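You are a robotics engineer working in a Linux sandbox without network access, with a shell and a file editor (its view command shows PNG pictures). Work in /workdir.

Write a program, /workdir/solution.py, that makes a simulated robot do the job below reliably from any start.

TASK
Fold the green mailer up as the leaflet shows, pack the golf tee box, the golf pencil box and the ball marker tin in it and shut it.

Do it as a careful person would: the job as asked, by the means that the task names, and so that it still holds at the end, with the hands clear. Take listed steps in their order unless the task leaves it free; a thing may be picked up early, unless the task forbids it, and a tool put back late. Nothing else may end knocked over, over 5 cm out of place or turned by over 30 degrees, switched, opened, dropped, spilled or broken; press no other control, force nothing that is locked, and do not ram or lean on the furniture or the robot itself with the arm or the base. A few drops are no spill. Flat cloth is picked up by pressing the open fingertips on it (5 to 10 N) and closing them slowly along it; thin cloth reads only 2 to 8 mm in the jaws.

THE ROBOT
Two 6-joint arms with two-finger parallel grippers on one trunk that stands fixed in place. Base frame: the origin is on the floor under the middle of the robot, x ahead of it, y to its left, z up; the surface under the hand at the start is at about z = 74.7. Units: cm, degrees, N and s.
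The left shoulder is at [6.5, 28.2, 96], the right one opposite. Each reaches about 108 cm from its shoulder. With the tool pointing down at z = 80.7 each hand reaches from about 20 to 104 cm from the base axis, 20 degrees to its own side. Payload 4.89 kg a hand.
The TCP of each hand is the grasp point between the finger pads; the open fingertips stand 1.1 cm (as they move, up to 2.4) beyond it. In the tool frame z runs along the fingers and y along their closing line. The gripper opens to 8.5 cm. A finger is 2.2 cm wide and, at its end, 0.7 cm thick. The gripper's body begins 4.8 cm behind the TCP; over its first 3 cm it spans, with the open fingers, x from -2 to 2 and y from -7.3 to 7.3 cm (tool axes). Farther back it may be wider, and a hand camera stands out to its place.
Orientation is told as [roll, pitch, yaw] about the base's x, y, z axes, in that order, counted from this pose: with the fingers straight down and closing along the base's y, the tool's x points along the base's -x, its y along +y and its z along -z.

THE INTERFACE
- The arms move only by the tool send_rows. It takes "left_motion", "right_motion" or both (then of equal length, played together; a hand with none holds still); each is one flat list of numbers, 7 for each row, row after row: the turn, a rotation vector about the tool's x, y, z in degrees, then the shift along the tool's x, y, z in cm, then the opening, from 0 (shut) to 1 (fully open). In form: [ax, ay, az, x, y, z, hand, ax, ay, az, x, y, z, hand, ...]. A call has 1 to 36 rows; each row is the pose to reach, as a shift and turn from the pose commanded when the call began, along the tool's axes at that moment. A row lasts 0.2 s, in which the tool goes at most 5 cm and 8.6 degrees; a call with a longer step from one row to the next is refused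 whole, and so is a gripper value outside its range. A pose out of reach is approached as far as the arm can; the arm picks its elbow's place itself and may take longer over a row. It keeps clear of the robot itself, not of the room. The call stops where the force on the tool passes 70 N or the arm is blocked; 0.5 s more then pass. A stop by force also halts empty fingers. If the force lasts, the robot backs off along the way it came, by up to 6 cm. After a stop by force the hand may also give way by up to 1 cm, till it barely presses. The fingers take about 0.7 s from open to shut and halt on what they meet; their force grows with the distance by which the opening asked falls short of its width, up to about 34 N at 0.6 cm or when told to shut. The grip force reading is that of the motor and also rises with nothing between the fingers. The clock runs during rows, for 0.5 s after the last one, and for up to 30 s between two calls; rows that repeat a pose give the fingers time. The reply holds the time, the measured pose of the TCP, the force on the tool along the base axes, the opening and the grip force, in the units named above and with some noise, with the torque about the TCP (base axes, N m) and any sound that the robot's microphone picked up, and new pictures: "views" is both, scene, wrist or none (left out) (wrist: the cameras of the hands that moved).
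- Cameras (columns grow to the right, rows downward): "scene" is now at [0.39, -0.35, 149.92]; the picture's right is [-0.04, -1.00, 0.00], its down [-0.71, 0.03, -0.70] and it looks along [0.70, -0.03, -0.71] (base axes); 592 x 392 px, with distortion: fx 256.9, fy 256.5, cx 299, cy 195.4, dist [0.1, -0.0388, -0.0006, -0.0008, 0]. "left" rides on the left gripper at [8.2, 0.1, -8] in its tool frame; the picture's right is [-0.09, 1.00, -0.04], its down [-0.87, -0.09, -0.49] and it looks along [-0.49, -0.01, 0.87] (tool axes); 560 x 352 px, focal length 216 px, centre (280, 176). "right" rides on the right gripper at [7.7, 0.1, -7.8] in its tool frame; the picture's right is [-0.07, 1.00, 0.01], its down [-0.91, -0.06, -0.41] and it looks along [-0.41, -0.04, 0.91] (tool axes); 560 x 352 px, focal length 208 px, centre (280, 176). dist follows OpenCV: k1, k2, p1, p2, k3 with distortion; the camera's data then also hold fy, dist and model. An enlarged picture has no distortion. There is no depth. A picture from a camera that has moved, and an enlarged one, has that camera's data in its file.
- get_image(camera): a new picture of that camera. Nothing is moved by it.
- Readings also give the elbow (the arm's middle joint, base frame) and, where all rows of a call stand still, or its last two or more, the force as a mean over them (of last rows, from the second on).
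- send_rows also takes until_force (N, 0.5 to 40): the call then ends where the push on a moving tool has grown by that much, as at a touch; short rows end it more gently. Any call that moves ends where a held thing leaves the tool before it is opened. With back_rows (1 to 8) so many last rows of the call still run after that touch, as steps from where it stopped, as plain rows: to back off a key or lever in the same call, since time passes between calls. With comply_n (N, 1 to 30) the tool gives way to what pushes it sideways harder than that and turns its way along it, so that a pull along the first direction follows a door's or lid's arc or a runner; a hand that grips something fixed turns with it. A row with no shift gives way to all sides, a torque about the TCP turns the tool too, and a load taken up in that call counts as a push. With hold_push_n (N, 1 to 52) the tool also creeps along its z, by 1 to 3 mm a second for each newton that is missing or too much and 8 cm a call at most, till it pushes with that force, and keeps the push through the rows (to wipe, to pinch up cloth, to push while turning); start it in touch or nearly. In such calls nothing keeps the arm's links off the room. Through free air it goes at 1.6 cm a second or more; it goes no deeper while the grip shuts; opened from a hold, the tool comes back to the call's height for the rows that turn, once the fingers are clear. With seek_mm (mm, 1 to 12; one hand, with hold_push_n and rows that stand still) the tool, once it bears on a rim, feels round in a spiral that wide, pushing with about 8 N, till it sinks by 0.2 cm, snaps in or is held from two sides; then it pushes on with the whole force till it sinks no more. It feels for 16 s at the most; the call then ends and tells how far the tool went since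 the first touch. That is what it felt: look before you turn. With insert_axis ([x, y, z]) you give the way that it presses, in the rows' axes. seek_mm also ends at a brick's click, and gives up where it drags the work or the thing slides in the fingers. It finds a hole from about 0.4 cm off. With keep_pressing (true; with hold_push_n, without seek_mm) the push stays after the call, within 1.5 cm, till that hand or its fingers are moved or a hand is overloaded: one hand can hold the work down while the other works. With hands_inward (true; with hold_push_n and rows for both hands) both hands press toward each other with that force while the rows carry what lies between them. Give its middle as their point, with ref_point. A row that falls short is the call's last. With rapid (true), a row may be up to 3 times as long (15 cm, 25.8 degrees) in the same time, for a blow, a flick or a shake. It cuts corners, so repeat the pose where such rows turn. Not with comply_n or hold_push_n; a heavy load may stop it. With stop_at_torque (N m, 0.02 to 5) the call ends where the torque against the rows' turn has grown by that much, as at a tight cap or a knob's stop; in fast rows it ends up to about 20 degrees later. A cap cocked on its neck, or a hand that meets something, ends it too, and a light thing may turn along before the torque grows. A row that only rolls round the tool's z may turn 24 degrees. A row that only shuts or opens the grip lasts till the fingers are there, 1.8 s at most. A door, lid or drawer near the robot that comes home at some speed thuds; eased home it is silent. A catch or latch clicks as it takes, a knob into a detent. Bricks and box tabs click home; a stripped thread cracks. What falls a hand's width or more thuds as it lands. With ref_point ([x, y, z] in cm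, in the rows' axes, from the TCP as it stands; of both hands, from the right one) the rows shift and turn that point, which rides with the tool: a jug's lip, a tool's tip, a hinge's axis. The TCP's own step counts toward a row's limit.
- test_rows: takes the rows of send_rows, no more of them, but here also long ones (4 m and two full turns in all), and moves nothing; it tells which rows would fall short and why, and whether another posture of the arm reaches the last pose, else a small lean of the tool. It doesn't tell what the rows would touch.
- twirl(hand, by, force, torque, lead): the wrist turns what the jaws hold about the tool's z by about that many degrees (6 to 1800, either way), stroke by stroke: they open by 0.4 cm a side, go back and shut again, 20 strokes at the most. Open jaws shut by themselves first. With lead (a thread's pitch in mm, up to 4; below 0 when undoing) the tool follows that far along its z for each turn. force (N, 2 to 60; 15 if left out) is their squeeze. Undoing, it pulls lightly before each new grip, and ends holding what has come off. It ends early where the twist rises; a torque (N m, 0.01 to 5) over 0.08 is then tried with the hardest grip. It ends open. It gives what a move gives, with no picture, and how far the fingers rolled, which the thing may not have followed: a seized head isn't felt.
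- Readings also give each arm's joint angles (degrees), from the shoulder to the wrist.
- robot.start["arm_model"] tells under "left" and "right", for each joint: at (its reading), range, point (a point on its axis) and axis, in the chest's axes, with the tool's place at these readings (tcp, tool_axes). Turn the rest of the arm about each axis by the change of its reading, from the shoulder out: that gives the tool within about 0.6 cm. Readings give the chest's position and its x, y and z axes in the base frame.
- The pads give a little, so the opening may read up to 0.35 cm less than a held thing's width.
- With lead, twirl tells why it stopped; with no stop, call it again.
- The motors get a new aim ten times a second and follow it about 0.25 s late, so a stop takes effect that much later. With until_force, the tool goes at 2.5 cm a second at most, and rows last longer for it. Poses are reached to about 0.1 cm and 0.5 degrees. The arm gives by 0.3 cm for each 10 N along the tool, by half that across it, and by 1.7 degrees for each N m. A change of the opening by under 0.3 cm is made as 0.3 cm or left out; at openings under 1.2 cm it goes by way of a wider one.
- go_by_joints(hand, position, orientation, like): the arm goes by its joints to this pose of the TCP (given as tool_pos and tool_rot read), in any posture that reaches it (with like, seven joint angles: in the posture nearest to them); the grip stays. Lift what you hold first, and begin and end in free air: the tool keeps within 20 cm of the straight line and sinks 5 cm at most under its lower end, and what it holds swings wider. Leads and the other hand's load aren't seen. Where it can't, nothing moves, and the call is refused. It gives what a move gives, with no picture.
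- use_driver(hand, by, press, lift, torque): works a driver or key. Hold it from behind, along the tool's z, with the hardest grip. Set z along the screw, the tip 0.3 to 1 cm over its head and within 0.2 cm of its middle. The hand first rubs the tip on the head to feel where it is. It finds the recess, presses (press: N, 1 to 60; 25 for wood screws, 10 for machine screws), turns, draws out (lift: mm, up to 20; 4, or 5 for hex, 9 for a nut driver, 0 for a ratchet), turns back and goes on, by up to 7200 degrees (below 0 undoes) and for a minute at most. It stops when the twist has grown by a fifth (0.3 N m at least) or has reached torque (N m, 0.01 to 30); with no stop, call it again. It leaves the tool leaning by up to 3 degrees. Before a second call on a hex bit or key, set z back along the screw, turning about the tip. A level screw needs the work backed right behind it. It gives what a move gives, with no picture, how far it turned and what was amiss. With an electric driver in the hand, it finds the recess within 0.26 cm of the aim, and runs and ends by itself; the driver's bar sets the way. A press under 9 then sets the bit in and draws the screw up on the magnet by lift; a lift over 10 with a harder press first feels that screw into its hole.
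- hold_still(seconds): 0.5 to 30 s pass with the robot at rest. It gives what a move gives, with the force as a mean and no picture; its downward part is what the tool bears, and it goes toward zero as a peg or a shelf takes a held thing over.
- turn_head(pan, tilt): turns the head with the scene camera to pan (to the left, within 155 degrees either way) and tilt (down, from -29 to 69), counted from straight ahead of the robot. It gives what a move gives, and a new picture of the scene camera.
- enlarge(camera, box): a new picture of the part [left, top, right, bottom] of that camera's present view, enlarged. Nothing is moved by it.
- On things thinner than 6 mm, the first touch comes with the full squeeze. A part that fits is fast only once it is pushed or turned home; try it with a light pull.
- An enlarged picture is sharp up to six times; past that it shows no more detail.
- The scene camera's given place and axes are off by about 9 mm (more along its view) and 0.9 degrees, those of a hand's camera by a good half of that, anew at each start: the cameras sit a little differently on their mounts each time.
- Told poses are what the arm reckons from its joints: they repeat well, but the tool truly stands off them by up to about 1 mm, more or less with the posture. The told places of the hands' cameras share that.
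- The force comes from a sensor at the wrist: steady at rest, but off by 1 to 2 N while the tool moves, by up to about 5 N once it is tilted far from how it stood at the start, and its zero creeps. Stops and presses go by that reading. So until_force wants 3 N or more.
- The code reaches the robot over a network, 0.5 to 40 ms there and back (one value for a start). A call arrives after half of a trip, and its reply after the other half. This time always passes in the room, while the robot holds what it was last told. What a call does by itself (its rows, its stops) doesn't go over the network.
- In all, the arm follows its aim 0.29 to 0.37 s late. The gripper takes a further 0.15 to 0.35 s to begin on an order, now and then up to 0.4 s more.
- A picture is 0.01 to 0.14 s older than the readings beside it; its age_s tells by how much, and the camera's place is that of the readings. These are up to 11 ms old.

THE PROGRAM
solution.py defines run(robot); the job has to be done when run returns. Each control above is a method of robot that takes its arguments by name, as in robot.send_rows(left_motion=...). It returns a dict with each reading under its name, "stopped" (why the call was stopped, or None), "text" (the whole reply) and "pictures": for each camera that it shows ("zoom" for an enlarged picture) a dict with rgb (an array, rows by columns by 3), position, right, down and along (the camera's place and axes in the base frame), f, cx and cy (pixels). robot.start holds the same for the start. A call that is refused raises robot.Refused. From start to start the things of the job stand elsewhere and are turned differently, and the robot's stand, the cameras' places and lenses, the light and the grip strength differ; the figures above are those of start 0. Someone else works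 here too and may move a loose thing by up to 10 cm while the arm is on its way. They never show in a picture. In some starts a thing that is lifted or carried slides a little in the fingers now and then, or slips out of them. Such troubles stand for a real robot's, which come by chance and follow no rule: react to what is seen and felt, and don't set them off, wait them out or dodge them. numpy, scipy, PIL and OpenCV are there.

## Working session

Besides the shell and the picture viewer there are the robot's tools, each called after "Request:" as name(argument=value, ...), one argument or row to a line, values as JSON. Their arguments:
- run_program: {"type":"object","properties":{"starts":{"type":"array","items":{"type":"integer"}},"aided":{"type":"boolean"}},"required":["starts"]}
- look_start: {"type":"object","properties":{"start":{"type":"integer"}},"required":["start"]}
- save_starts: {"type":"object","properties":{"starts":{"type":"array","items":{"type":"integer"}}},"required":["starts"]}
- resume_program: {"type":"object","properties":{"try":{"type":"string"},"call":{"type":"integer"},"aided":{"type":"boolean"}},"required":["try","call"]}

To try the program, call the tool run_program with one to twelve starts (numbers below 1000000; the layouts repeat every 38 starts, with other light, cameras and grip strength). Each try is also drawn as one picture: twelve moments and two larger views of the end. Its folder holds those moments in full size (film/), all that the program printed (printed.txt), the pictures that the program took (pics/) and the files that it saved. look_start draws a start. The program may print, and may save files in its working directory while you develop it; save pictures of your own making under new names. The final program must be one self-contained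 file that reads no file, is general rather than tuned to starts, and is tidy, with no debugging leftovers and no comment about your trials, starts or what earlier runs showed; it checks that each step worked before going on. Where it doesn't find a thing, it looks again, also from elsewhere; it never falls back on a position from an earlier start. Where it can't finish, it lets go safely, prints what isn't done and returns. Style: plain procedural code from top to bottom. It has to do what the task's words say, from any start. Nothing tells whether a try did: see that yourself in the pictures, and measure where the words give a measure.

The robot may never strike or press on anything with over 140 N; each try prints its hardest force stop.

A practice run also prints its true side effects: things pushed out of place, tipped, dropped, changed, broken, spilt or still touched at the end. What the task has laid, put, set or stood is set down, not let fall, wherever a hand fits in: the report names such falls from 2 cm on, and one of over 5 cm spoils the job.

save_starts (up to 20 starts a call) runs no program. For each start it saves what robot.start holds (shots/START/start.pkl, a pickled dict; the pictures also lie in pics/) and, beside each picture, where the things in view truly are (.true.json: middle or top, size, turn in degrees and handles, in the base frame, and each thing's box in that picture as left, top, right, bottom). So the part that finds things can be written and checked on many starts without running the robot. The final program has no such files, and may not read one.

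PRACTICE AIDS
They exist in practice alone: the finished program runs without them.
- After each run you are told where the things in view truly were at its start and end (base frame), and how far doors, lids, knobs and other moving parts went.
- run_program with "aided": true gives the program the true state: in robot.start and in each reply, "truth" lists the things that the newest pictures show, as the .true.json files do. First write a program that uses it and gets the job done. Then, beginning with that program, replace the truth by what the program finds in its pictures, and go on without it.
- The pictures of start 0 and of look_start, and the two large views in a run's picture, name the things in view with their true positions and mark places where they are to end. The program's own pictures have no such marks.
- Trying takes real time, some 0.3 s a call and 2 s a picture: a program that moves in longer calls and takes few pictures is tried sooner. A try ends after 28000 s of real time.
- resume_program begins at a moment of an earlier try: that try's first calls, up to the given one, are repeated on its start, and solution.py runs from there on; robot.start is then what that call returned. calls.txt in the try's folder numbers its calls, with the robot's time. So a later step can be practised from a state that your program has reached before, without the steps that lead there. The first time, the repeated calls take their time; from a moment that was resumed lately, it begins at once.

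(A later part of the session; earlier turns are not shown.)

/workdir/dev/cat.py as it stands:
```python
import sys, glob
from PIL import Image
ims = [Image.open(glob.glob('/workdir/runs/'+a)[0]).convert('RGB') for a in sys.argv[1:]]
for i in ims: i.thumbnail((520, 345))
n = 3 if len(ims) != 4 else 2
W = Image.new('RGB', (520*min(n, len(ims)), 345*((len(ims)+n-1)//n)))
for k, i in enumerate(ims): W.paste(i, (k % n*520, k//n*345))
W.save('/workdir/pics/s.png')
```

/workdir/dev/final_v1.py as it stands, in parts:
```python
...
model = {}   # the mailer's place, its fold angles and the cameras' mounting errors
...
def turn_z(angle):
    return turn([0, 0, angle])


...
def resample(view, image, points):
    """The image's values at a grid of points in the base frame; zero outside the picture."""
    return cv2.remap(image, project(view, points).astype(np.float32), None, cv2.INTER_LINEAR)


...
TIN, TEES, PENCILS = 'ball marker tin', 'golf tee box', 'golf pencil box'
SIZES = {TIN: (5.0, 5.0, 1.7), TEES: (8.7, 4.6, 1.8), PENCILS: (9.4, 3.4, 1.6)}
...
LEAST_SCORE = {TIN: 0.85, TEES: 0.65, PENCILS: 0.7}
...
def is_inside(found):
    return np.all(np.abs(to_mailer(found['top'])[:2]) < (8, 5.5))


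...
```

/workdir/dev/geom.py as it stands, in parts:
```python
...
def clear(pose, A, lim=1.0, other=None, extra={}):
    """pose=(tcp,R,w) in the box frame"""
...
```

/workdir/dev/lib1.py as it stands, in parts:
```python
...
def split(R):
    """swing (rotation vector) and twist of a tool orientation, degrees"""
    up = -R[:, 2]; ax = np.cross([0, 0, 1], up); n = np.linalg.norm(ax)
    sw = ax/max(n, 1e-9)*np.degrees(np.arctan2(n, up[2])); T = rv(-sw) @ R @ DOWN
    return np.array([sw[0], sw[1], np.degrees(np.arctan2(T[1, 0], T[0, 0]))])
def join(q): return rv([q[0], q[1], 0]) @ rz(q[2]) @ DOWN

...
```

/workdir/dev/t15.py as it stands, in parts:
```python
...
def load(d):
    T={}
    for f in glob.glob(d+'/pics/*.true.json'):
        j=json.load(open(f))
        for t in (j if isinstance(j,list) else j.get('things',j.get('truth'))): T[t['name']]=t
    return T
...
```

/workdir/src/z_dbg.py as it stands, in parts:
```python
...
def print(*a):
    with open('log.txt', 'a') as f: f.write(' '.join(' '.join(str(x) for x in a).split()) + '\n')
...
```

Request:
run_program(
  starts=[37,30,15206],
  aided=true,
)

```text
start 37: the program ran to its end; ended at 958 s after 496 calls; force stops 0; side effects: gift tray was pushed out of place; gift tees was dropped, not set down; golf tee box was let fall 7 cm into its place; picture: runs/061_start37/film.png
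truly, at the start (base frame, cm): green mailer middle [76.5, 24.1, 75.6], turned -70.0 degrees; golf tee box middle [68.2, -25.6, 76.7], turned -175.0 degrees; green mailer inside top [76.8, 24.2, 75.7], turned -70.0 degrees; golf pencil box middle [69.1, -15.3, 76.6], turned -156.0 degrees; ball marker tin middle [67.5, -7.4, 76.7], turned 109.0 degrees; green mailer front wall middle [67.7, 21.0, 75.6], turned to 0.0 degrees (shut 90.0, open 0.0); green mailer left front ear middle [64.1, 31.4, 75.6], turned to -0.0 degrees (shut 90.0, open 0.0); green mailer left outer wall middle [72.2, 35.9, 75.6], turned to -0.0 degrees (shut 90.0, open 0.0); green mailer left wall top middle [70.9, 39.6, 75.6], turned to 0.0 degrees (shut 90.0, open 0.0); green mailer right front ear middle [71.6, 10.6, 75.6], turned to -0.0 degrees (shut 90.0, open 0.0); green mailer left inner wall middle [69.6, 43.3, 75.6], turned to 0.0 degrees (shut 90.0, open 0.0); gift tray middle [69.2, -16.6, 76.0], turned 2.0 degrees; green mailer back wall middle [85.2, 27.3, 75.6], turned to -0.0 degrees (shut 90.0, open 0.0); green mailer left back ear middle [81.4, 37.6, 75.6], turned to 0.0 degrees (shut 90.0, open 0.0); green mailer right outer wall middle [80.7, 12.3, 75.6], turned to -0.0 degrees (shut 90.0, open 0.0); green mailer right wall top middle [82.0, 8.6, 75.6], turned to 0.0 degrees (shut 90.0, open 0.0)
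truly, at the end (base frame, cm): green mailer middle [64.5, 29.0, 75.6], turned -90.0 degrees; golf tee box middle [65.3, 12.8, 76.7], turned 178.0 degrees; green mailer inside top [64.9, 29.0, 75.7], turned -90.0 degrees; golf pencil box middle [64.6, 17.5, 76.6], turned 178.0 degrees; ball marker tin middle [67.3, 23.9, 76.6], turned 101.0 degrees; green mailer right lid wing middle [70.2, 18.6, 88.3], turned to -0.6 degrees (shut 90.0, open 0.0); green mailer left lid wing middle [70.3, 39.4, 88.3], turned to -0.0 degrees (shut 90.0, open 0.0); green mailer tuck flap middle [70.2, 29.0, 97.1], turned to 0.7 degrees (shut 90.0, open 0.0); green mailer right wall top middle [64.5, 20.5, 82.9], turned to 88.3 degrees (shut 90.0, open 0.0); green mailer left wall top middle [64.5, 37.5, 82.9], turned to 86.4 degrees (shut 90.0, open 0.0); green mailer lid middle [70.2, 29.0, 88.4], turned to 0.1 degrees (shut 90.0, open 0.0); green mailer right outer wall middle [64.5, 20.2, 79.3], turned to 89.6 degrees (shut 90.0, open 0.0); gift tray middle [65.1, 7.3, 76.0], turned -2.0 degrees; green mailer left outer wall middle [64.5, 37.9, 79.3], turned to 89.6 degrees (shut 90.0, open 0.0); green mailer right inner wall middle [64.5, 20.9, 79.3], turned to 91.1 degrees (shut 90.0, open 0.0); green mailer left inner wall middle [64.5, 37.1, 79.3], turned to 93.1 degrees (shut 90.0, open 0.0)
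truly, parts that move: green mailer front wall turns from 90 (shut) to 0 (open) degrees: 0 at the start, 0 to 140.6 on the way, 90 at the end; green mailer left front ear turns from 90 (shut) to 0 (open) degrees: -0 at the start, -11.3 to 146.5 on the way, 89.5 at the end; green mailer left outer wall turns from 90 (shut) to 0 (open) degrees: -0 at the start, -0.1 to 90.3 on the way, 89.6 at the end; green mailer left wall top turns from 90 (shut) to 0 (open) degrees: 0 at the start, 0 to 98 on the way, 86.4 at the end; green mailer right front ear turns from 90 (shut) to 0 (open) degrees: -0 at the start, -11.3 to 151.5 on the way, 89.5 at the end; green mailer left inner wall turns from 90 (shut) to 0 (open) degrees: 0 at the start, 0 to 109.8 on the way, 93.1 at the end; green mailer back wall turns from 90 (shut) to 0 (open) degrees: -0 at the start, -0 to 150.8 on the way, 89.6 at the end; green mailer left back ear turns from 90 (shut) to 0 (open) degrees: 0 at the start, -39.3 to 141.8 on the way, 89.5 at the end

start 30: the program ran to its end; ended at 840 s after 354 calls; force stops 0; side effects: none; picture: runs/061_start30/film.png
truly, at the start (base frame, cm): green mailer middle [79.5, 28.0, 76.0], turned -105.0 degrees; golf tee box middle [77.9, -11.7, 77.2], turned 57.0 degrees; green mailer inside top [79.9, 27.8, 76.1], turned -105.0 degrees; golf pencil box middle [77.2, -19.8, 77.1], turned 179.0 degrees; ball marker tin middle [81.3, -28.1, 77.1], turned 42.0 degrees; green mailer front wall middle [70.6, 30.4, 76.0], turned to 0.0 degrees (shut 90.0, open 0.0); green mailer right front ear middle [67.8, 19.7, 76.0], turned to -0.0 degrees (shut 90.0, open 0.0); green mailer left front ear middle [73.6, 41.0, 76.0], turned to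 -0.0 degrees (shut 90.0, open 0.0); green mailer right outer wall middle [76.2, 15.9, 76.0], turned to -0.0 degrees (shut 90.0, open 0.0); green mailer right wall top middle [75.2, 12.1, 76.0], turned to 0.0 degrees (shut 90.0, open 0.0); green mailer left outer wall middle [82.8, 40.0, 76.0], turned to -0.0 degrees (shut 90.0, open 0.0); gift tray middle [79.5, -20.1, 76.3], turned 176.0 degrees; green mailer right inner wall middle [74.1, 8.3, 76.0], turned to 0.0 degrees (shut 90.0, open 0.0); green mailer left wall top middle [83.9, 43.9, 76.0], turned to 0.0 degrees (shut 90.0, open 0.0); green mailer left inner wall middle [84.9, 47.6, 76.0], turned to 0.0 degrees (shut 90.0, open 0.0); green mailer back wall middle [88.5, 25.5, 76.0], turned to -0.0 degrees (shut 90.0, open 0.0)
truly, at the end (base frame, cm): green mailer middle [66.1, 14.8, 76.0], turned -87.0 degrees; green mailer inside top [66.5, 14.8, 76.1], turned -87.0 degrees; green mailer right wall top middle [66.5, 6.3, 83.3], turned to 90.9 degrees (shut 90.0, open 0.0); green mailer left wall top middle [65.7, 23.3, 83.3], turned to 91.8 degrees (shut 90.0, open 0.0); green mailer right lid wing middle [66.6, 7.1, 80.3], turned to 89.7 degrees (shut 90.0, open 0.0); green mailer right outer wall middle [66.5, 6.0, 79.6], turned to 89.6 degrees (shut 90.0, open 0.0); green mailer left lid wing middle [65.9, 22.5, 80.3], turned to 89.7 degrees (shut 90.0, open 0.0); green mailer left outer wall middle [65.7, 23.6, 79.6], turned to 89.6 degrees (shut 90.0, open 0.0); green mailer right inner wall middle [66.5, 6.7, 79.7], turned to 88.5 degrees (shut 90.0, open 0.0); green mailer right front ear middle [63.3, 6.1, 79.5], turned to 89.5 degrees (shut 90.0, open 0.0); green mailer left inner wall middle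 [65.7, 22.9, 79.6], turned to 87.7 degrees (shut 90.0, open 0.0); green mailer left front ear middle [62.5, 23.2, 79.5], turned to 89.5 degrees (shut 90.0, open 0.0); green mailer left back ear middle [68.7, 23.4, 79.4], turned to 89.5 degrees (shut 90.0, open 0.0); green mailer lid middle [66.1, 14.8, 83.0], turned to 91.3 degrees (shut 90.0, open 0.0); gift tray middle [79.5, -20.1, 76.3], turned 176.0 degrees; green mailer back wall middle [71.7, 15.1, 79.6], turned to 91.0 degrees (shut 90.0, open 0.0)
truly, parts that move: green mailer front wall turns from 90 (shut) to 0 (open) degrees: 0 at the start, 0 to 140.4 on the way, 89.3 at the end; green mailer right front ear turns from 90 (shut) to 0 (open) degrees: -0 at the start, -10.9 to 150.4 on the way, 89.5 at the end; green mailer left front ear turns from 90 (shut) to 0 (open) degrees: -0 at the start, -10.9 to 149.6 on the way, 89.5 at the end; green mailer right outer wall turns from 90 (shut) to 0 (open) degrees: -0 at the start, -0 to 90.3 on the way, 89.6 at the end; green mailer right wall top turns from 90 (shut) to 0 (open) degrees: 0 at the start, 0 to 97.9 on the way, 90.9 at the end; green mailer left outer wall turns from 90 (shut) to 0 (open) degrees: -0 at the start, -0.4 to 90.3 on the way, 89.6 at the end; green mailer right inner wall turns from 90 (shut) to 0 (open) degrees: 0 at the start, 0 to 110.6 on the way, 88.5 at the end; green mailer left wall top turns from 90 (shut) to 0 (open) degrees: 0 at the start, 0 to 98 on the way, 91.8 at the end

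start 15206: the program ran to its end; ended at 846 s after 358 calls; force stops 0; side effects: none; picture: runs/061_start15206/film.png
truly, at the start (base frame, cm): green mailer middle [76.7, 17.2, 75.5], turned -76.0 degrees; golf tee box middle [49.8, -11.9, 76.6], turned -72.0 degrees; green mailer inside top [77.0, 17.3, 75.6], turned -76.0 degrees; golf pencil box middle [55.3, -17.2, 76.6], turned -148.0 degrees; ball marker tin middle [58.0, -22.2, 76.5], turned 0.0 degrees; green mailer left front ear middle [65.1, 25.7, 75.5], turned to -0.0 degrees (shut 90.0, open 0.0); green mailer left wall top middle [72.6, 33.2, 75.5], turned to 0.0 degrees (shut 90.0, open 0.0); green mailer left inner wall middle [71.7, 37.0, 75.5], turned to 0.0 degrees (shut 90.0, open 0.0); green mailer left outer wall middle [73.6, 29.4, 75.5], turned to -0.0 degrees (shut 90.0, open 0.0); green mailer front wall middle [67.7, 15.0, 75.5], turned to 0.0 degrees (shut 90.0, open 0.0); green mailer left back ear middle [82.8, 30.2, 75.5], turned to 0.0 degrees (shut 90.0, open 0.0); green mailer back wall middle [85.7, 19.5, 75.5], turned to -0.0 degrees (shut 90.0, open 0.0); green mailer left lid wing middle [91.9, 31.8, 75.5], turned to 0.0 degrees (shut 90.0, open 0.0); green mailer right front ear middle [70.5, 4.3, 75.5], turned to -0.0 degrees (shut 90.0, open 0.0); gift tray middle [54.2, -18.2, 75.8], turned -146.0 degrees; green mailer right outer wall middle [79.7, 5.1, 75.5], turned to -0.0 degrees (shut 90.0, open 0.0)
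truly, at the end (base frame, cm): green mailer middle [63.3, 13.9, 75.5], turned -88.0 degrees; golf tee box middle [63.6, 18.4, 76.5], turned -178.0 degrees; green mailer inside top [63.7, 13.9, 75.6], turned -88.0 degrees; golf pencil box middle [64.1, 13.4, 76.4], turned -178.0 degrees; green mailer right wall top middle [63.7, 5.4, 82.8], turned to 88.8 degrees (shut 90.0, open 0.0); green mailer left wall top middle [62.9, 22.4, 82.8], turned to 90.2 degrees (shut 90.0, open 0.0); green mailer right outer wall middle [63.7, 5.1, 79.1], turned to 89.6 degrees (shut 90.0, open 0.0); green mailer right lid wing middle [63.8, 6.3, 79.8], turned to 90.9 degrees (shut 90.0, open 0.0); green mailer left lid wing middle [63.2, 21.6, 79.8], turned to 89.9 degrees (shut 90.0, open 0.0); green mailer left outer wall middle [62.9, 22.8, 79.1], turned to 89.6 degrees (shut 90.0, open 0.0); green mailer right inner wall middle [63.6, 5.8, 79.2], turned to 90.7 degrees (shut 90.0, open 0.0); green mailer left inner wall middle [63.0, 22.0, 79.2], turned to 89.3 degrees (shut 90.0, open 0.0); green mailer right front ear middle [60.5, 5.3, 79.0], turned to 89.5 degrees (shut 90.0, open 0.0); green mailer left front ear middle [59.8, 22.3, 79.0], turned to 89.5 degrees (shut 90.0, open 0.0); green mailer left back ear middle [66.0, 22.5, 78.9], turned to 89.5 degrees (shut 90.0, open 0.0); green mailer lid middle [63.3, 13.9, 82.5], turned to 91.4 degrees (shut 90.0, open 0.0)
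truly, parts that move: green mailer left front ear turns from 90 (shut) to 0 (open) degrees: -0 at the start, -9.6 to 149.9 on the way, 89.5 at the end; green mailer left wall top turns from 90 (shut) to 0 (open) degrees: 0 at the start, 0 to 98 on the way, 90.2 at the end; green mailer left inner wall turns from 90 (shut) to 0 (open) degrees: 0 at the start, 0 to 109.6 on the way, 89.3 at the end; green mailer left outer wall turns from 90 (shut) to 0 (open) degrees: -0 at the start, -0.8 to 90.3 on the way, 89.6 at the end; green mailer front wall turns from 90 (shut) to 0 (open) degrees: 0 at the start, 0 to 139.8 on the way, 89.3 at the end; green mailer left back ear turns from 90 (shut) to 0 (open) degrees: 0 at the start, -41.4 to 143.3 on the way, 89.5 at the end; green mailer back wall turns from 90 (shut) to 0 (open) degrees: -0 at the start, -0 to 151.3 on the way, 91 at the end; green mailer left lid wing turns from 90 (shut) to 0 (open) degrees: 0 at the start, 0 to 151.2 on the way, 89.9 at the end
```

```bash
cd /workdir; grep -n -A32 "== pack ball marker tin 0" runs/061_start37/log.txt | cut -c1-190; for s in 30 15206; do echo; grep "before\|lifted\|gripped\|^ right\|^ scene" runs/061_start$s/log.txt | cut -c1-150; done; grep -m8 "^look\|^cal" runs/061_start30/log.txt; ls runs/059_start30/pics | grep png | tr '\n' ' ' | cut -c 1-800; python3 dev/cat.py 059_start15206/pics/{298,302,305,306,359,360,382,385,386}_zoom.png
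```

```text
68:== pack ball marker tin 0 #200
69-scene #201 0.96 at [23.99 1.01] 88 LW 5.3,5.3 err [ 0.44 0.4 -0.02] 0 true [4.9, 4.9] age 0
70-right #204 0.98 at [24.04 1.37] 88 LW 4.9,4.9 err [ 0.4 0.05 -0.02] 0 true [4.9, 4.9] age 0
71-right #207 0.98 at [24.12 1.36] 88 LW 4.9,4.9 err [ 0.31 0.06 -0.02] 0 true [4.9, 4.9] age 0
72-before [ 0.58 -0.62 0.5 ] [0.04, -0.03, -0.01] 6.21
73-gripped 1.19 28.9N c3.80 h270 s0.0 #210 L0.00 F-1,-0,-0 R4.83 F2,-1,4 M0.2,-0.2,-0 t0
74-lifted [ 0.59 -0.22 -0.7 ] [0.06, -0.01, -0.04] 4.83
75-down 1.20/0.81 u 1.50 v 1.70 #214 L0.00 F-1,-1,-0 R4.83 F1,0,0 M0.2,-0.2,-0 t0
76-pushed #217 L0.00 F-1,-0,0 R3.39 F-1,1,0 M0.4,-0.2,-0 t0
77-right #222 0.98 at [4.99 2.57] 88 LW 4.9,4.9 err [0.17 0.04 0.08] 0 true [4.9, 4.9] age 0
78-look #227 t529 at 65.2,16.8,-88.0 ag 0.94 err 0.21,-0.22,0.0 z-0.02 RWT=84/88
79-== pack golf tee box 0 #227
80-scene #228 0.88 at [41.6 5.13] 102 LW 9.2,4.9 err [ 0.53 0.22 -0.12] 0 true [9.3, 5.0] age 0
81-right #231 0.82 at [41.86 5.35] 102 LW 9.4,4.6 err [ 0.27 0. -0.12] 0 true [9.3, 5.0] age 0
82-right #234 0.89 at [41.83 5.34] 102 LW 9.2,4.9 err [ 0.29 0.02 -0.12] 0 true [9.3, 5.0] age 0
83-before [ 0.1 -0.1 0. ] [-0.01, 0.0, -0.02] 6.12
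84-gripped 1.21 11.5N c4.70 h282 s1.0 #237 L0.00 F-2,-1,-1 R5.04 F-0,0,-0 M0.2,-0.2,0 t0
85-lifted [ 0.1 0.1 -1.5] [0.04, 0.06, -0.01] 5.04
86-right #241 0.88 at [-1.74 -0.54] 86 LW 9.0,4.6 err [ 0.25 0.39 -0.43] 1 true [9.3, 5.0] age 0
87-down 8.33/0.89 u -1.50 v -1.10 #242 L0.00 F-2,-1,-1 R5.01 F0,-0,-0 M-12.3,-0.4,-3 t0
88-down 8.19/0.89 u -1.50 v -0.70 #245 L0.00 F-2,-0,-1 R5.01 F0,-0,-0 M-12.2,-0.3,-2 t0
89-down 8.10/0.89 u -1.50 v -1.50 #248 L0.00 F-1,-0,-1 R5.01 F0,0,-0 M-12.2,-0.3,-2 t0
90-pack the golf tee box: the golf tee box does not go into the mailer
91-TROUBLE #248 L0.00 F-1,-0,-1 R5.01 F0,0,-0 M-12.2,-0.3,-2 t0
92-look #257 t569 at 64.8,29.2,-90.6 ag 0.94 err 0.17,-0.28,0.6 z-0.02 RWT=84
93-look #262 t574 at 64.7,29.1,-90.4 ag 0.96 err 0.15,-0.24,0.4 z-0.02 RWT=84/88
94->>#263 right hand out of reach, approached as far as the arm can: row 7 (row 7: joint 3 at its end (1 is at the shoulder); short by 0.7 cm and 1.0 degrees)
95-right #266 0.33 at [ 1.43 -4.68] 7 LW 8.2,4.6 err [14.91 5.34 0.08] 81 true [9.3, 5.0] age 0 tilt 180
96-right #266 0.35 at [ 1.3 -5. ] 5 LW 7.8,4.3 err [15.04 5.67 -1.62] 83 true [9.3, 5.0] age 0 tilt 180
97-right #269 0.36 at [ 0.96 -4.79] 10 LW 7.8,4.3 err [15.38 5.46 0.08] 78 true [9.3, 5.0] age 0 tilt 180
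98-right #269 0.43 at [ 1.84 -4.96] 3 LW 7.8,4.3 err [14.5 5.63 -1.62] 86 true [9.3, 5.0] age 0 tilt 180
99-look #274 t591 at 64.8,29.2,-90.4 ag 0.96 err 0.16,-0.25,0.4 z-0.02 RWT=84/88
100-== pack golf tee box 1 #274

before [-0.71 -0.27 1.3 ] [-0.07, 0.01, -0.04] 6.19
gripped 1.22 25.2N c3.80 h270 s0.0 #208 L0.00 F0,-0,-0 R5.01 F-1,0,1 M0.1,-0.0,-0 t0
lifted [0.11 0.4 0. ] [0.02, 0.07, -0.02] 5.01
before [ 0.49 -0.22 1.2 ] [0.09, -0.02, 0.0] 5.8
gripped 1.30 10.3N c4.10 h325 s1.0 #241 L0.00 F0,-1,0 R4.48 F0,0,1 M0.1,-0.0,0 t0
lifted [0.32 0.69 0.5 ] [0.05, 0.09, -0.01] 4.48
before [-0.81 -0.17 2. ] [-0.09, 0.01, -0.04] 4.59
gripped 0.83 9.9N c2.90 h268 s1.5 #276 L0.00 F0,-0,0 R3.28 F1,0,1 M0.1,-0.1,0 t0
lifted [-0.12 -0.5 0.8 ] [0.0, -0.03, -0.03] 3.28

before [-0.42 -0.58 0.3 ] [-0.02, -0.11, -0.01] 6.2
gripped 1.25 29.8N c3.80 h240 s0.0 #208 L0.00 F-0,0,-0 R4.64 F-1,-0,0 M0.0,-0.2,-0 t0
lifted [-0.53 -0.68 0.1 ] [-0.04, -0.11, -0.02] 4.64
before [-0.01 -0.4 0.6 ] [0.0, -0.09, 0.0] 5.84
gripped 1.31 11.7N c3.80 h376 s1.0 #244 L0.00 F-0,0,0 R4.24 F-1,-1,0 M0.0,-0.1,-0 t0
lifted [-0.21 -0.19 -0.1 ] [-0.01, -0.07, -0.03] 4.24
before [-0.4 -0.09 0.2 ] [-0.05, -0.06, -0.02] 4.6
gripped 0.69 11.0N c2.90 h300 s1.5 #278 L0.00 F-0,-0,1 R3.28 F-0,0,0 M0.0,-0.2,-0 t0
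lifted [-0.21 -0.19 -0.2 ] [-0.02, -0.06, -0.03] 3.28
cal #25 t43 at 71.0,23.1,-86.1 ag 0.95 err 0.05,0.01,0.1 z0.05
look #44 t96 at 71.1,23.1,-85.5 ag 0.97 err 0.07,-0.01,-0.5 z0.05 FW=84/83
look #81 t211 at 71.1,23.1,-86.0 ag 0.95 err 0.09,-0.03,0.0 z0.05 FW=72 LBE=-21/-19 RBE=-21/-19
look #91 t234 at 68.0,21.1,-84.1 ag 0.96 err 0.10,0.03,0.1 z0.05 FW=73 LBE=-21/-19 RBE=-21/-19
look #109 t291 at 68.0,21.1,-84.1 ag 0.96 err 0.01,-0.05,0.1 z0.05 FW=84 BW=82 LBE=84/84 RBE=-20/-19
look #127 t348 at 68.1,21.2,-83.8 ag 0.95 err 0.11,0.01,-0.2 z0.05 FW=84 BW=83 LBE=84/84
look #158 t414 at 68.2,21.4,-83.6 ag 0.95 err 0.20,-0.11,-0.4 z0.05 LBE=86/84 RWT=84/91 RIW=95/88
look #185 t472 at 68.3,21.3,-83.3 ag 0.96 err 0.13,-0.09,0.3 z0.05 LWT=84/92 RWT=84/91 RIW=95/88
000_left.png 000_right.png 000_scene.png 002_scene.png 006_left.png 007_right.png 021_scene.png 025_left.png 026_right.png 029_zoom.png 030_zoom.png 031_zoom.png 039_zoom.png 054_zoom.png 055_zoom.png 056_zoom.png 097_zoom.png 098_zoom.png 099_zoom.png 103_zoom.png 104_zoom.png 105_zoom.png 114_zoom.png 115_zoom.png 116_zoom.png 126_zoom.png 127_zoom.png 128_zoom.png 165_zoom.png 166_zoom.png 167_zoom.png 176_zoom.png 177_zoom.png 178_zoom.png 197_zoom.png 198_zoom.png 199_zoom.png 217_zoom.png 218_zoom.png 219_zoom.png 249_zoom.png 250_zoom.png 251_zoom.png 276_zoom.png 277_zoom.png 278_zoom.png 287_zoom.png 288_zoom.png 289_zoom.png 290_zoom.png 291_zoom.png 292_zoom.png 293_zoom.png 296_zoom.png 299_zoom.png 315_zoom.png 318_zoom.png 319_zoom.png 320_zoom.png 321_zoom.png 324_zoom.png 3
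```

View /workdir/pics/s.png

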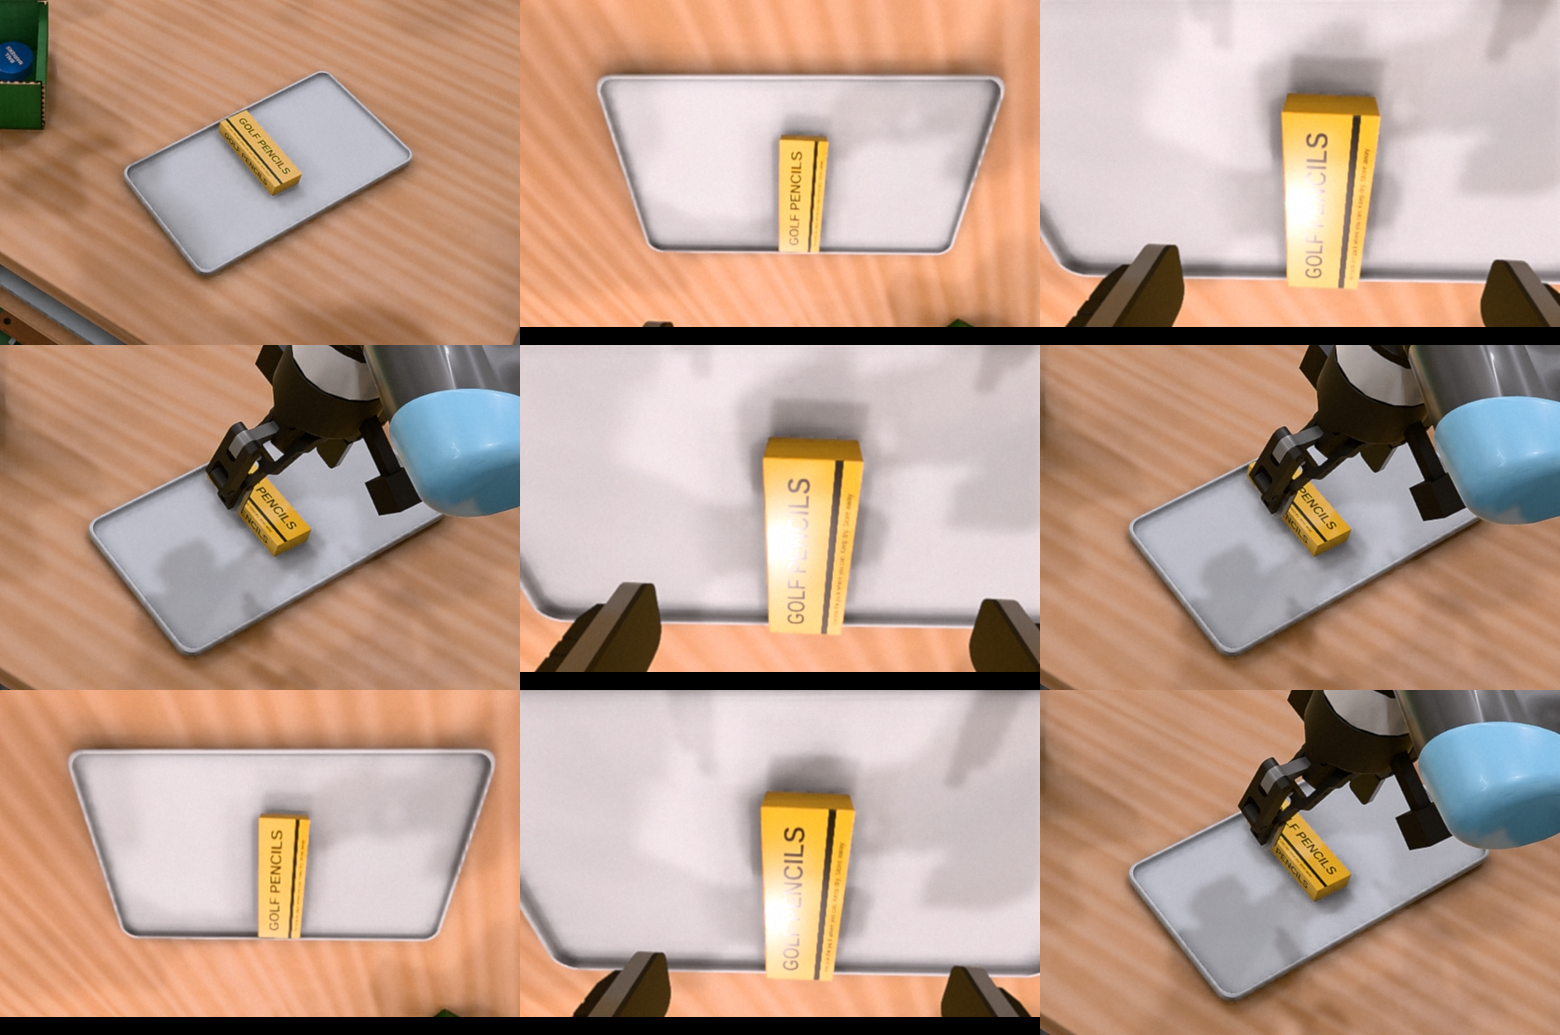

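```bash
cd /workdir && python3 dev/cat.py 059_start30/pics/{054,055,056,097,098,099,103,114,126}_zoom.png; sed -n 44,112p runs/059_start30/calls.txt | tr '\n' ';'; ls runs/059_start30/film
```

```text
44 98.3 s enlarge;45 104.6 s send_rows;46 107.6 s send_rows;47 110.1 s send_rows;48 113.1 s send_rows;49 114.6 s send_rows;50 115.4 s send_rows;51 116.5 s send_rows;52 117.8 s send_rows;53 120.9 s send_rows;54 123.7 s send_rows;55 125.0 s send_rows;56 131.0 s send_rows;57 132.4 s send_rows;58 133.5 s send_rows;59 136.5 s send_rows;60 141.8 s send_rows;61 147.1 s send_rows;62 149.1 s send_rows;63 152.6 s send_rows;64 158.7 s send_rows;65 160.1 s send_rows;66 161.0 s send_rows;67 161.8 s send_rows;68 169.8 s send_rows;69 171.9 s send_rows;70 174.4 s send_rows;71 204.9 s hold_still;72 210.6 s send_rows;73 212.6 s send_rows;74 214.2 s send_rows;75 215.3 s hold_still;76 215.3 s enlarge;77 215.3 s enlarge;78 215.4 s enlarge;79 221.0 s send_rows;80 222.0 s hold_still;81 222.0 s enlarge;82 222.1 s enlarge;83 222.1 s enlarge;84 228.2 s send_rows;85 231.3 s send_rows;86 233.7 s send_rows;87 235.5 s send_rows;88 238.4 s send_rows;89 241.8 s send_rows;90 242.9 s hold_still;91 242.9 s enlarge;92 242.9 s enlarge;93 243.0 s enlarge;94 248.8 s send_rows;95 251.9 s send_rows;96 254.2 s send_rows;97 256.7 s send_rows;98 259.5 s send_rows;99 263.2 s send_rows;100 264.2 s hold_still;101 264.2 s enlarge;102 264.3 s enlarge;103 264.3 s enlarge;104 270.9 s send_rows;105 274.0 s send_rows;106 276.6 s send_rows;107 279.7 s send_rows;108 280.9 s send_rows;109 282.0 s send_rows;110 283.2 s send_rows;111 286.3 s send_rows;112 287.5 s send_rows;00_0s.png
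01_21s.png
02_56s.png
03_94s.png
04_153s.png
05_221s.png
06_314s.png
07_410s.png
08_574s.png
09_717s.png
10_938s.png
11_1016s.png
```

View /workdir/pics/s.png

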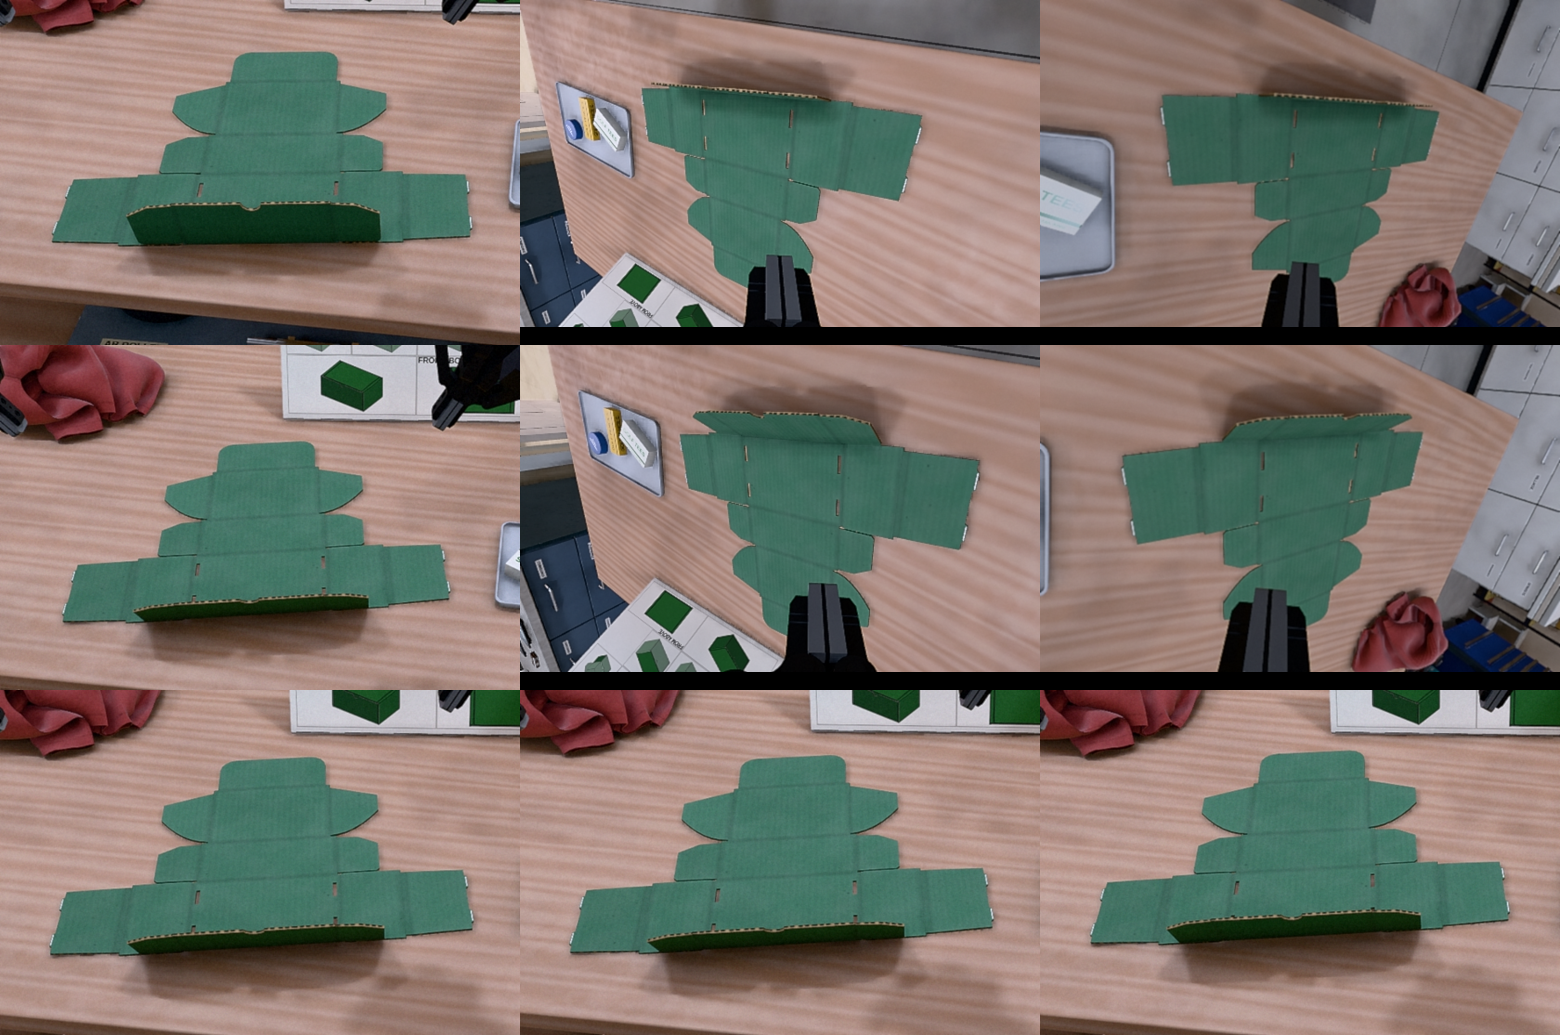

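View /workdir/runs/059_start30/film.png

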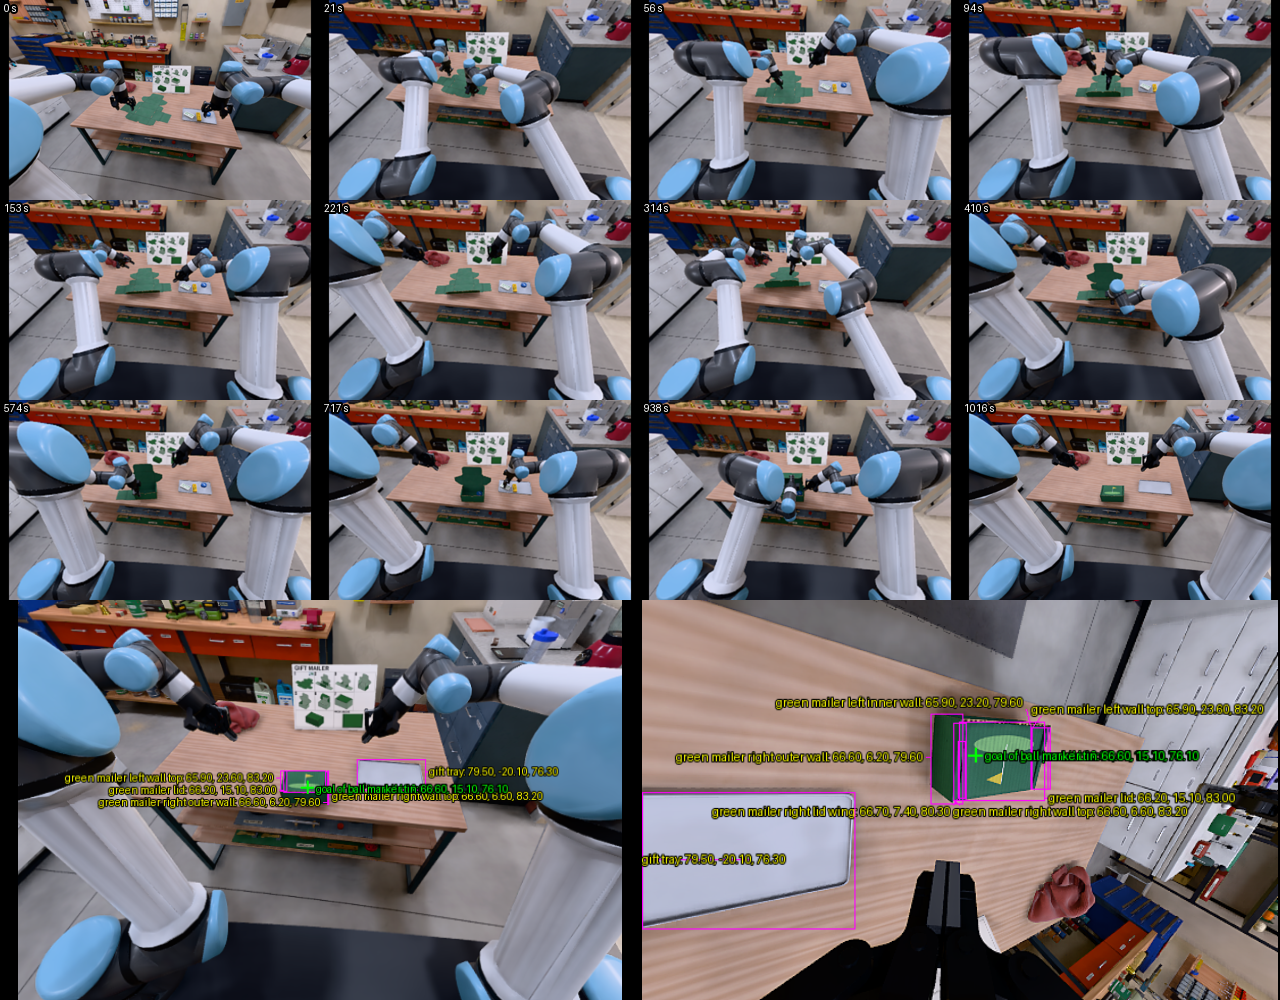

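```bash
cd /workdir && cat > solution.py <<'E'
def run(robot):
    s = robot.start
    print(s.get('stopped'), '|', s['right_grip_width'], s['right_grasp_force'], s['right_contact_force'], s['right_tool_pos'])
    print([l[:200] for l in s['text'].split('\n') if 'heard' in l or 'short' in l])
    r = robot.enlarge(camera='scene', box=[160, 60, 380, 210])
    for t in r['truth']:
        if t['name'] in ('green mailer', 'green mailer front wall'): print(t['name'], t['centre'], t.get('yaw'), t.get('tilt'), t.get('now'))
E
```

```text
(no output)
```

Request:
resume_program(
  try="059_start30",
  call=49,
  aided=true,
)

```text
start 30: the program ran to its end; ended at 115 s after 1 calls; force stops 0; side effects: none; picture: runs/062_start30/film.png
truly, at the start (base frame, cm): green mailer middle [79.5, 28.0, 76.0], turned -105.0 degrees; golf tee box middle [77.9, -11.7, 77.2], turned 57.0 degrees; green mailer inside top [79.9, 27.8, 76.1], turned -105.0 degrees; golf pencil box middle [77.2, -19.8, 77.1], turned 179.0 degrees; ball marker tin middle [81.3, -28.1, 77.1], turned 42.0 degrees; green mailer front wall middle [70.6, 30.4, 76.0], turned to 0.0 degrees (shut 90.0, open 0.0); green mailer right front ear middle [67.8, 19.7, 76.0], turned to -0.0 degrees (shut 90.0, open 0.0); green mailer left front ear middle [73.6, 41.0, 76.0], turned to -0.0 degrees (shut 90.0, open 0.0); green mailer right outer wall middle [76.2, 15.9, 76.0], turned to -0.0 degrees (shut 90.0, open 0.0); green mailer right wall top middle [75.2, 12.1, 76.0], turned to 0.0 degrees (shut 90.0, open 0.0); green mailer left outer wall middle [82.8, 40.0, 76.0], turned to -0.0 degrees (shut 90.0, open 0.0); gift tray middle [79.5, -20.1, 76.3], turned 176.0 degrees;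 green mailer right inner wall middle [74.1, 8.3, 76.0], turned to 0.0 degrees (shut 90.0, open 0.0); green mailer left wall top middle [83.9, 43.9, 76.0], turned to 0.0 degrees (shut 90.0, open 0.0); green mailer left inner wall middle [84.9, 47.6, 76.0], turned to 0.0 degrees (shut 90.0, open 0.0); green mailer back wall middle [88.5, 25.5, 76.0], turned to -0.0 degrees (shut 90.0, open 0.0)
truly, at the end (base frame, cm): green mailer middle [71.5, 22.3, 76.0], turned -84.0 degrees; golf tee box middle [77.9, -11.7, 77.2], turned 57.0 degrees; green mailer inside top [71.9, 22.4, 76.1], turned -84.0 degrees; golf pencil box middle [77.2, -19.8, 77.1], turned 179.0 degrees; green mailer tuck flap middle [98.5, 25.4, 76.0], turned to 0.1 degrees (shut 90.0, open 0.0); green mailer right front ear middle [66.6, 10.7, 79.4], turned to -0.8 degrees (shut 90.0, open 0.0); green mailer front wall middle [65.3, 21.6, 79.5], turned to 81.8 degrees (shut 90.0, open 0.0); green mailer left lid wing middle [88.6, 34.7, 76.0], turned to 1.3 degrees (shut 90.0, open 0.0); green mailer lid middle [89.8, 24.4, 76.0], turned to 0.3 degrees (shut 90.0, open 0.0); green mailer right outer wall middle [72.9, 9.9, 76.0], turned to -0.0 degrees (shut 90.0, open 0.0); green mailer right wall top middle [73.3, 5.9, 76.0], turned to 0.3 degrees (shut 90.0, open 0.0); green mailer left front ear middle [64.1, 32.6, 79.4], turned to -0.8 degrees (shut 90.0, open 0.0); green mailer left back ear middle [79.3, 34.3, 76.0], turned to 0.7 degrees (shut 90.0, open 0.0); green mailer right inner wall middle [73.8, 2.1, 76.0], turned to 0.2 degrees (shut 90.0, open 0.0); green mailer back wall middle [80.7, 23.4, 76.0], turned to -0.0 degrees (shut 90.0, open 0.0); green mailer right back ear middle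 [81.8, 12.4, 76.0], turned to 0.2 degrees (shut 90.0, open 0.0)
truly, parts that move: green mailer front wall turns from 90 (shut) to 0 (open) degrees: 0 at the start, 0 to 140.9 on the way, 81.8 at the end; green mailer right front ear turns from 90 (shut) to 0 (open) degrees: -0 at the start, -12 to 0.2 on the way, -0.8 at the end; green mailer left front ear turns from 90 (shut) to 0 (open) degrees: -0 at the start, -12 to -0 on the way, -0.8 at the end; green mailer right outer wall turns from 90 (shut) to 0 (open) degrees: -0 at the start, -0 to -0 on the way, -0 at the end; green mailer right wall top turns from 90 (shut) to 0 (open) degrees: 0 at the start, 0 to 0.3 on the way, 0.3 at the end; green mailer left outer wall turns from 90 (shut) to 0 (open) degrees: -0 at the start, -0 to -0 on the way, 0 at the end; green mailer right inner wall turns from 90 (shut) to 0 (open) degrees: 0 at the start, 0 to 0.2 on the way, 0.2 at the end; green mailer left wall top turns from 90 (shut) to 0 (open) degrees: 0 at the start, 0 to 0 on the way, 0 at the end
stopped in row 3 (right hand): the held thing left the tool; the commanded pose is now the measured one | 0.0 21.1 [0.6, -0.6, -0.2] [65.37, 15.83, 86.41]
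[]
green mailer [71.5, 22.3, 76.0] -84.0 0 None
green mailer front wall [65.3, 21.6, 79.5] None None 81.8
```

```bash
cd /workdir && cp dev/final_v1.py solution.py
cat > dev/t16.py <<'E'
import glob,pickle,json,sys
src=''.join(l for f in sorted(glob.glob('/workdir/src/[a-g]_*.py')) for l in open(f) if not l.rstrip().endswith('#DBG'))
exec(src)
rows=[]
for f in sorted(glob.glob('/workdir/runs/0[4-6]*/it*.pkl')):
    try: views,m,(name,t,found),T,tints=pickle.load(open(f,'rb'))
    except Exception as e: continue
    v=views[0]; tr=T.get('gift tray')
    if not tr or not t or found['score']<LEAST_SCORE[name]: continue
    model.clear(); model.update(m)
    if is_inside(found) or found['top'][2]-m['z']>3: continue
    if np.abs((found['top']-tr['centre'])@turn_z(tr['yaw']))[:2].max()>13: continue
    img=cv2.GaussianBlur(v['rgb'].astype(np.float32),(0,0),2)
    hs=range(225,405,15) if name==TIN else [found['yaw']-m['yaw']]
    for h in hs:
      for shift in ([0] if name==TIN else (-1,1)):
        pts=np.array([[(shift+a,s*(found['width']/2+1.3),0) for a in (-1.1,0,1.1)] for s in (-1,1)])@turn_z(m['yaw']+h).T+found['top']
        pts[...,2]=m['z']+1
        r,_,b=resample(v,img,pts).T
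        w=np.ptp((r-b)/(r+b+20))
        q=pts+(np.array(t['centre'])-found['top'])
        out=(np.abs((q-tr['centre'])@turn_z(tr['yaw']))[...,:2]-np.array(tr['size'][:2])/2).max()
        oth=min([9]+[(np.abs((q-T[n]['centre'])@turn_z(T[n]['yaw']))[...,:2]-np.array(T[n]['size'][:2])/2).max(-1).min() for n in SIZES if n!=name and n in T])
        rows.append((v['camera'],name,out,oth,w,f[14:],v['position'][2]-m['z']))
for cam in ('right','scene'):
  for name in SIZES:
    R=[r for r in rows if r[0]==cam and r[1]==name]
    a=np.array([r[4] for r in R if r[2]>0.3]); b=np.array([r[4] for r in R if r[2]<-0.3 and r[3]>0.6])
    print(cam,name,'outside',len(a),np.percentile(a,[0,2,10,50]).round(3) if len(a) else '', 'inside',len(b),np.percentile(b,[50,80,90,97,100]).round(3) if len(b) else '')
for r in sorted([r for r in rows if r[2]>0.3 and r[0]=='right'],key=lambda r:r[4])[:8]: print(r)
E
python3 dev/t16.py; grep -h -A1 "^gripped" runs/04[5-9]*/log.txt runs/05*/log.txt | grep "^right" | sed 's/.*err//; s/true.*//' | tr '\n' ';' | cut -c1-2500; echo; grep -h " [LR]0\.[0-6][0-9] " runs/053*/log.txt | grep -o " [LR]0\.[0-6][0-9] " | cut -c3- | sort | uniq -c | tr '\n' ' '
```

```text
right ball marker tin outside 14 [0.313 0.321 0.352 0.372] inside 606 [0.015 0.098 0.25  0.387 0.505]
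right golf tee box outside 10 [0.21  0.211 0.216 0.277] inside 96 [0.01  0.018 0.02  0.029 0.1  ]
right golf pencil box outside 0  inside 112 [0.01  0.015 0.017 0.02  0.065]
scene ball marker tin outside 8 [0.424 0.425 0.43  0.518] inside 55 [0.008 0.111 0.192 0.35  0.393]
scene golf tee box outside 0  inside 10 [0.012 0.018 0.019 0.022 0.023]
scene golf pencil box outside 0  inside 18 [0.012 0.016 0.018 0.019 0.02 ]
('right', 'golf tee box', np.float64(0.4477879992304903), np.float64(2.4468804374291464), np.float32(0.20957701), '049_start123/it239.pkl', np.float64(23.78903134629229))
('right', 'golf tee box', np.float64(0.4477879992304903), np.float64(2.4468804374291464), np.float32(0.21715482), '053_start199/it227.pkl', np.float64(23.93904620579643))
('right', 'golf tee box', np.float64(0.4477879992304903), np.float64(2.4468804374291464), np.float32(0.23658645), '049_start123/it242.pkl', np.float64(13.729031346292288))
('right', 'golf tee box', np.float64(0.4477879992304903), np.float64(2.4468804374291464), np.float32(0.25915223), '053_start199/it230.pkl', np.float64(13.94904620579642))
('right', 'golf tee box', np.float64(0.4477879992304903), np.float64(2.4468804374291464), np.float32(0.2767462), '049_start161/it227.pkl', np.float64(23.93904620579643))
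('right', 'golf tee box', np.float64(0.4477879992304903), np.float64(2.4468804374291464), np.float32(0.2778039), '049_start161/it230.pkl', np.float64(13.979046205796436))
('right', 'ball marker tin', np.float64(0.5848319041384027), np.float64(3.7873457262981476), np.float32(0.31252515), '061_start37/it204.pkl', np.float64(22.54904249091757))
('right', 'ball marker tin', np.float64(0.5848319041384027), np.float64(3.787345726298146), np.float32(0.34484494), '061_start37/it207.pkl', np.float64(12.50904249091758))
 [ 0.13 0.41 -0.26] -0 ; [ 0.11 0.56 -0.29] 0 ; [ 0.13 0.2 -0.17] 0 ; [ 0.11 0.42 -0.35] 0 ; [ 0.04 0.16 -0.1 ] 0 ; [ 0.12 0.41 -0.27] 0 ; [ 0.23 0.14 -0.14] 0 ; [ 0.23 0.13 -0.12] 0 ; [ 0.2 0.4 -0.34] -0 ; [ 0.04 0.09 -0.13] -0 ; [ 0.14 -0.04 -0.08] 0 ; [ 0.03 0.21 -0.26] 0 ; [-0.1 0.2 -0.37] -0 ; [-0.13 0.07 -0.21] -0 ; [ 0.08 0.33 -0.34] -0 ; [ 0.15 0.16 -0.18] 0 ; [ 0.15 0.59 -0.16] 0 ; [ 0.13 0.27 -0.09] -0 ; [ 0.09 0.24 -0.21] 0 ; [ 0.15 -0.01 0.03] 0 ; [ 0.16 0.28 -0.15] 0 ; [ 0.13 0.19 -0.06] 0 ; [ 0.18 0.04 -0.09] -0 ; [ 0.21 0.36 -0.24] -0 ; [ 0.02 -0.22 -0.04] 0 ; [-0.06 -0.14 -0.07] 0 ; [ 0.14 0.33 -0.15] 0 ; [ 0.15 0.44 -0.27] 0 ; [ 0.08 0.36 -0.24] -0 ; [ 0.02 0.16 -0.17] 0 ; [ 0.31 0.5 -0.24] 1 ; [ 0.27 0.68 -0.26] 0 ; [ 0.2 0.25 -0.22] 0 ; [ 0.14 0.14 -0.15] 0 ; [ 0.12 0.21 -0.27] 0 ; [ 0.15 -0.03 -0.15] 0 ;

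    648 0.00      158 0.28      120 0.29       18 0.31       41 0.32       20 0.33  
```

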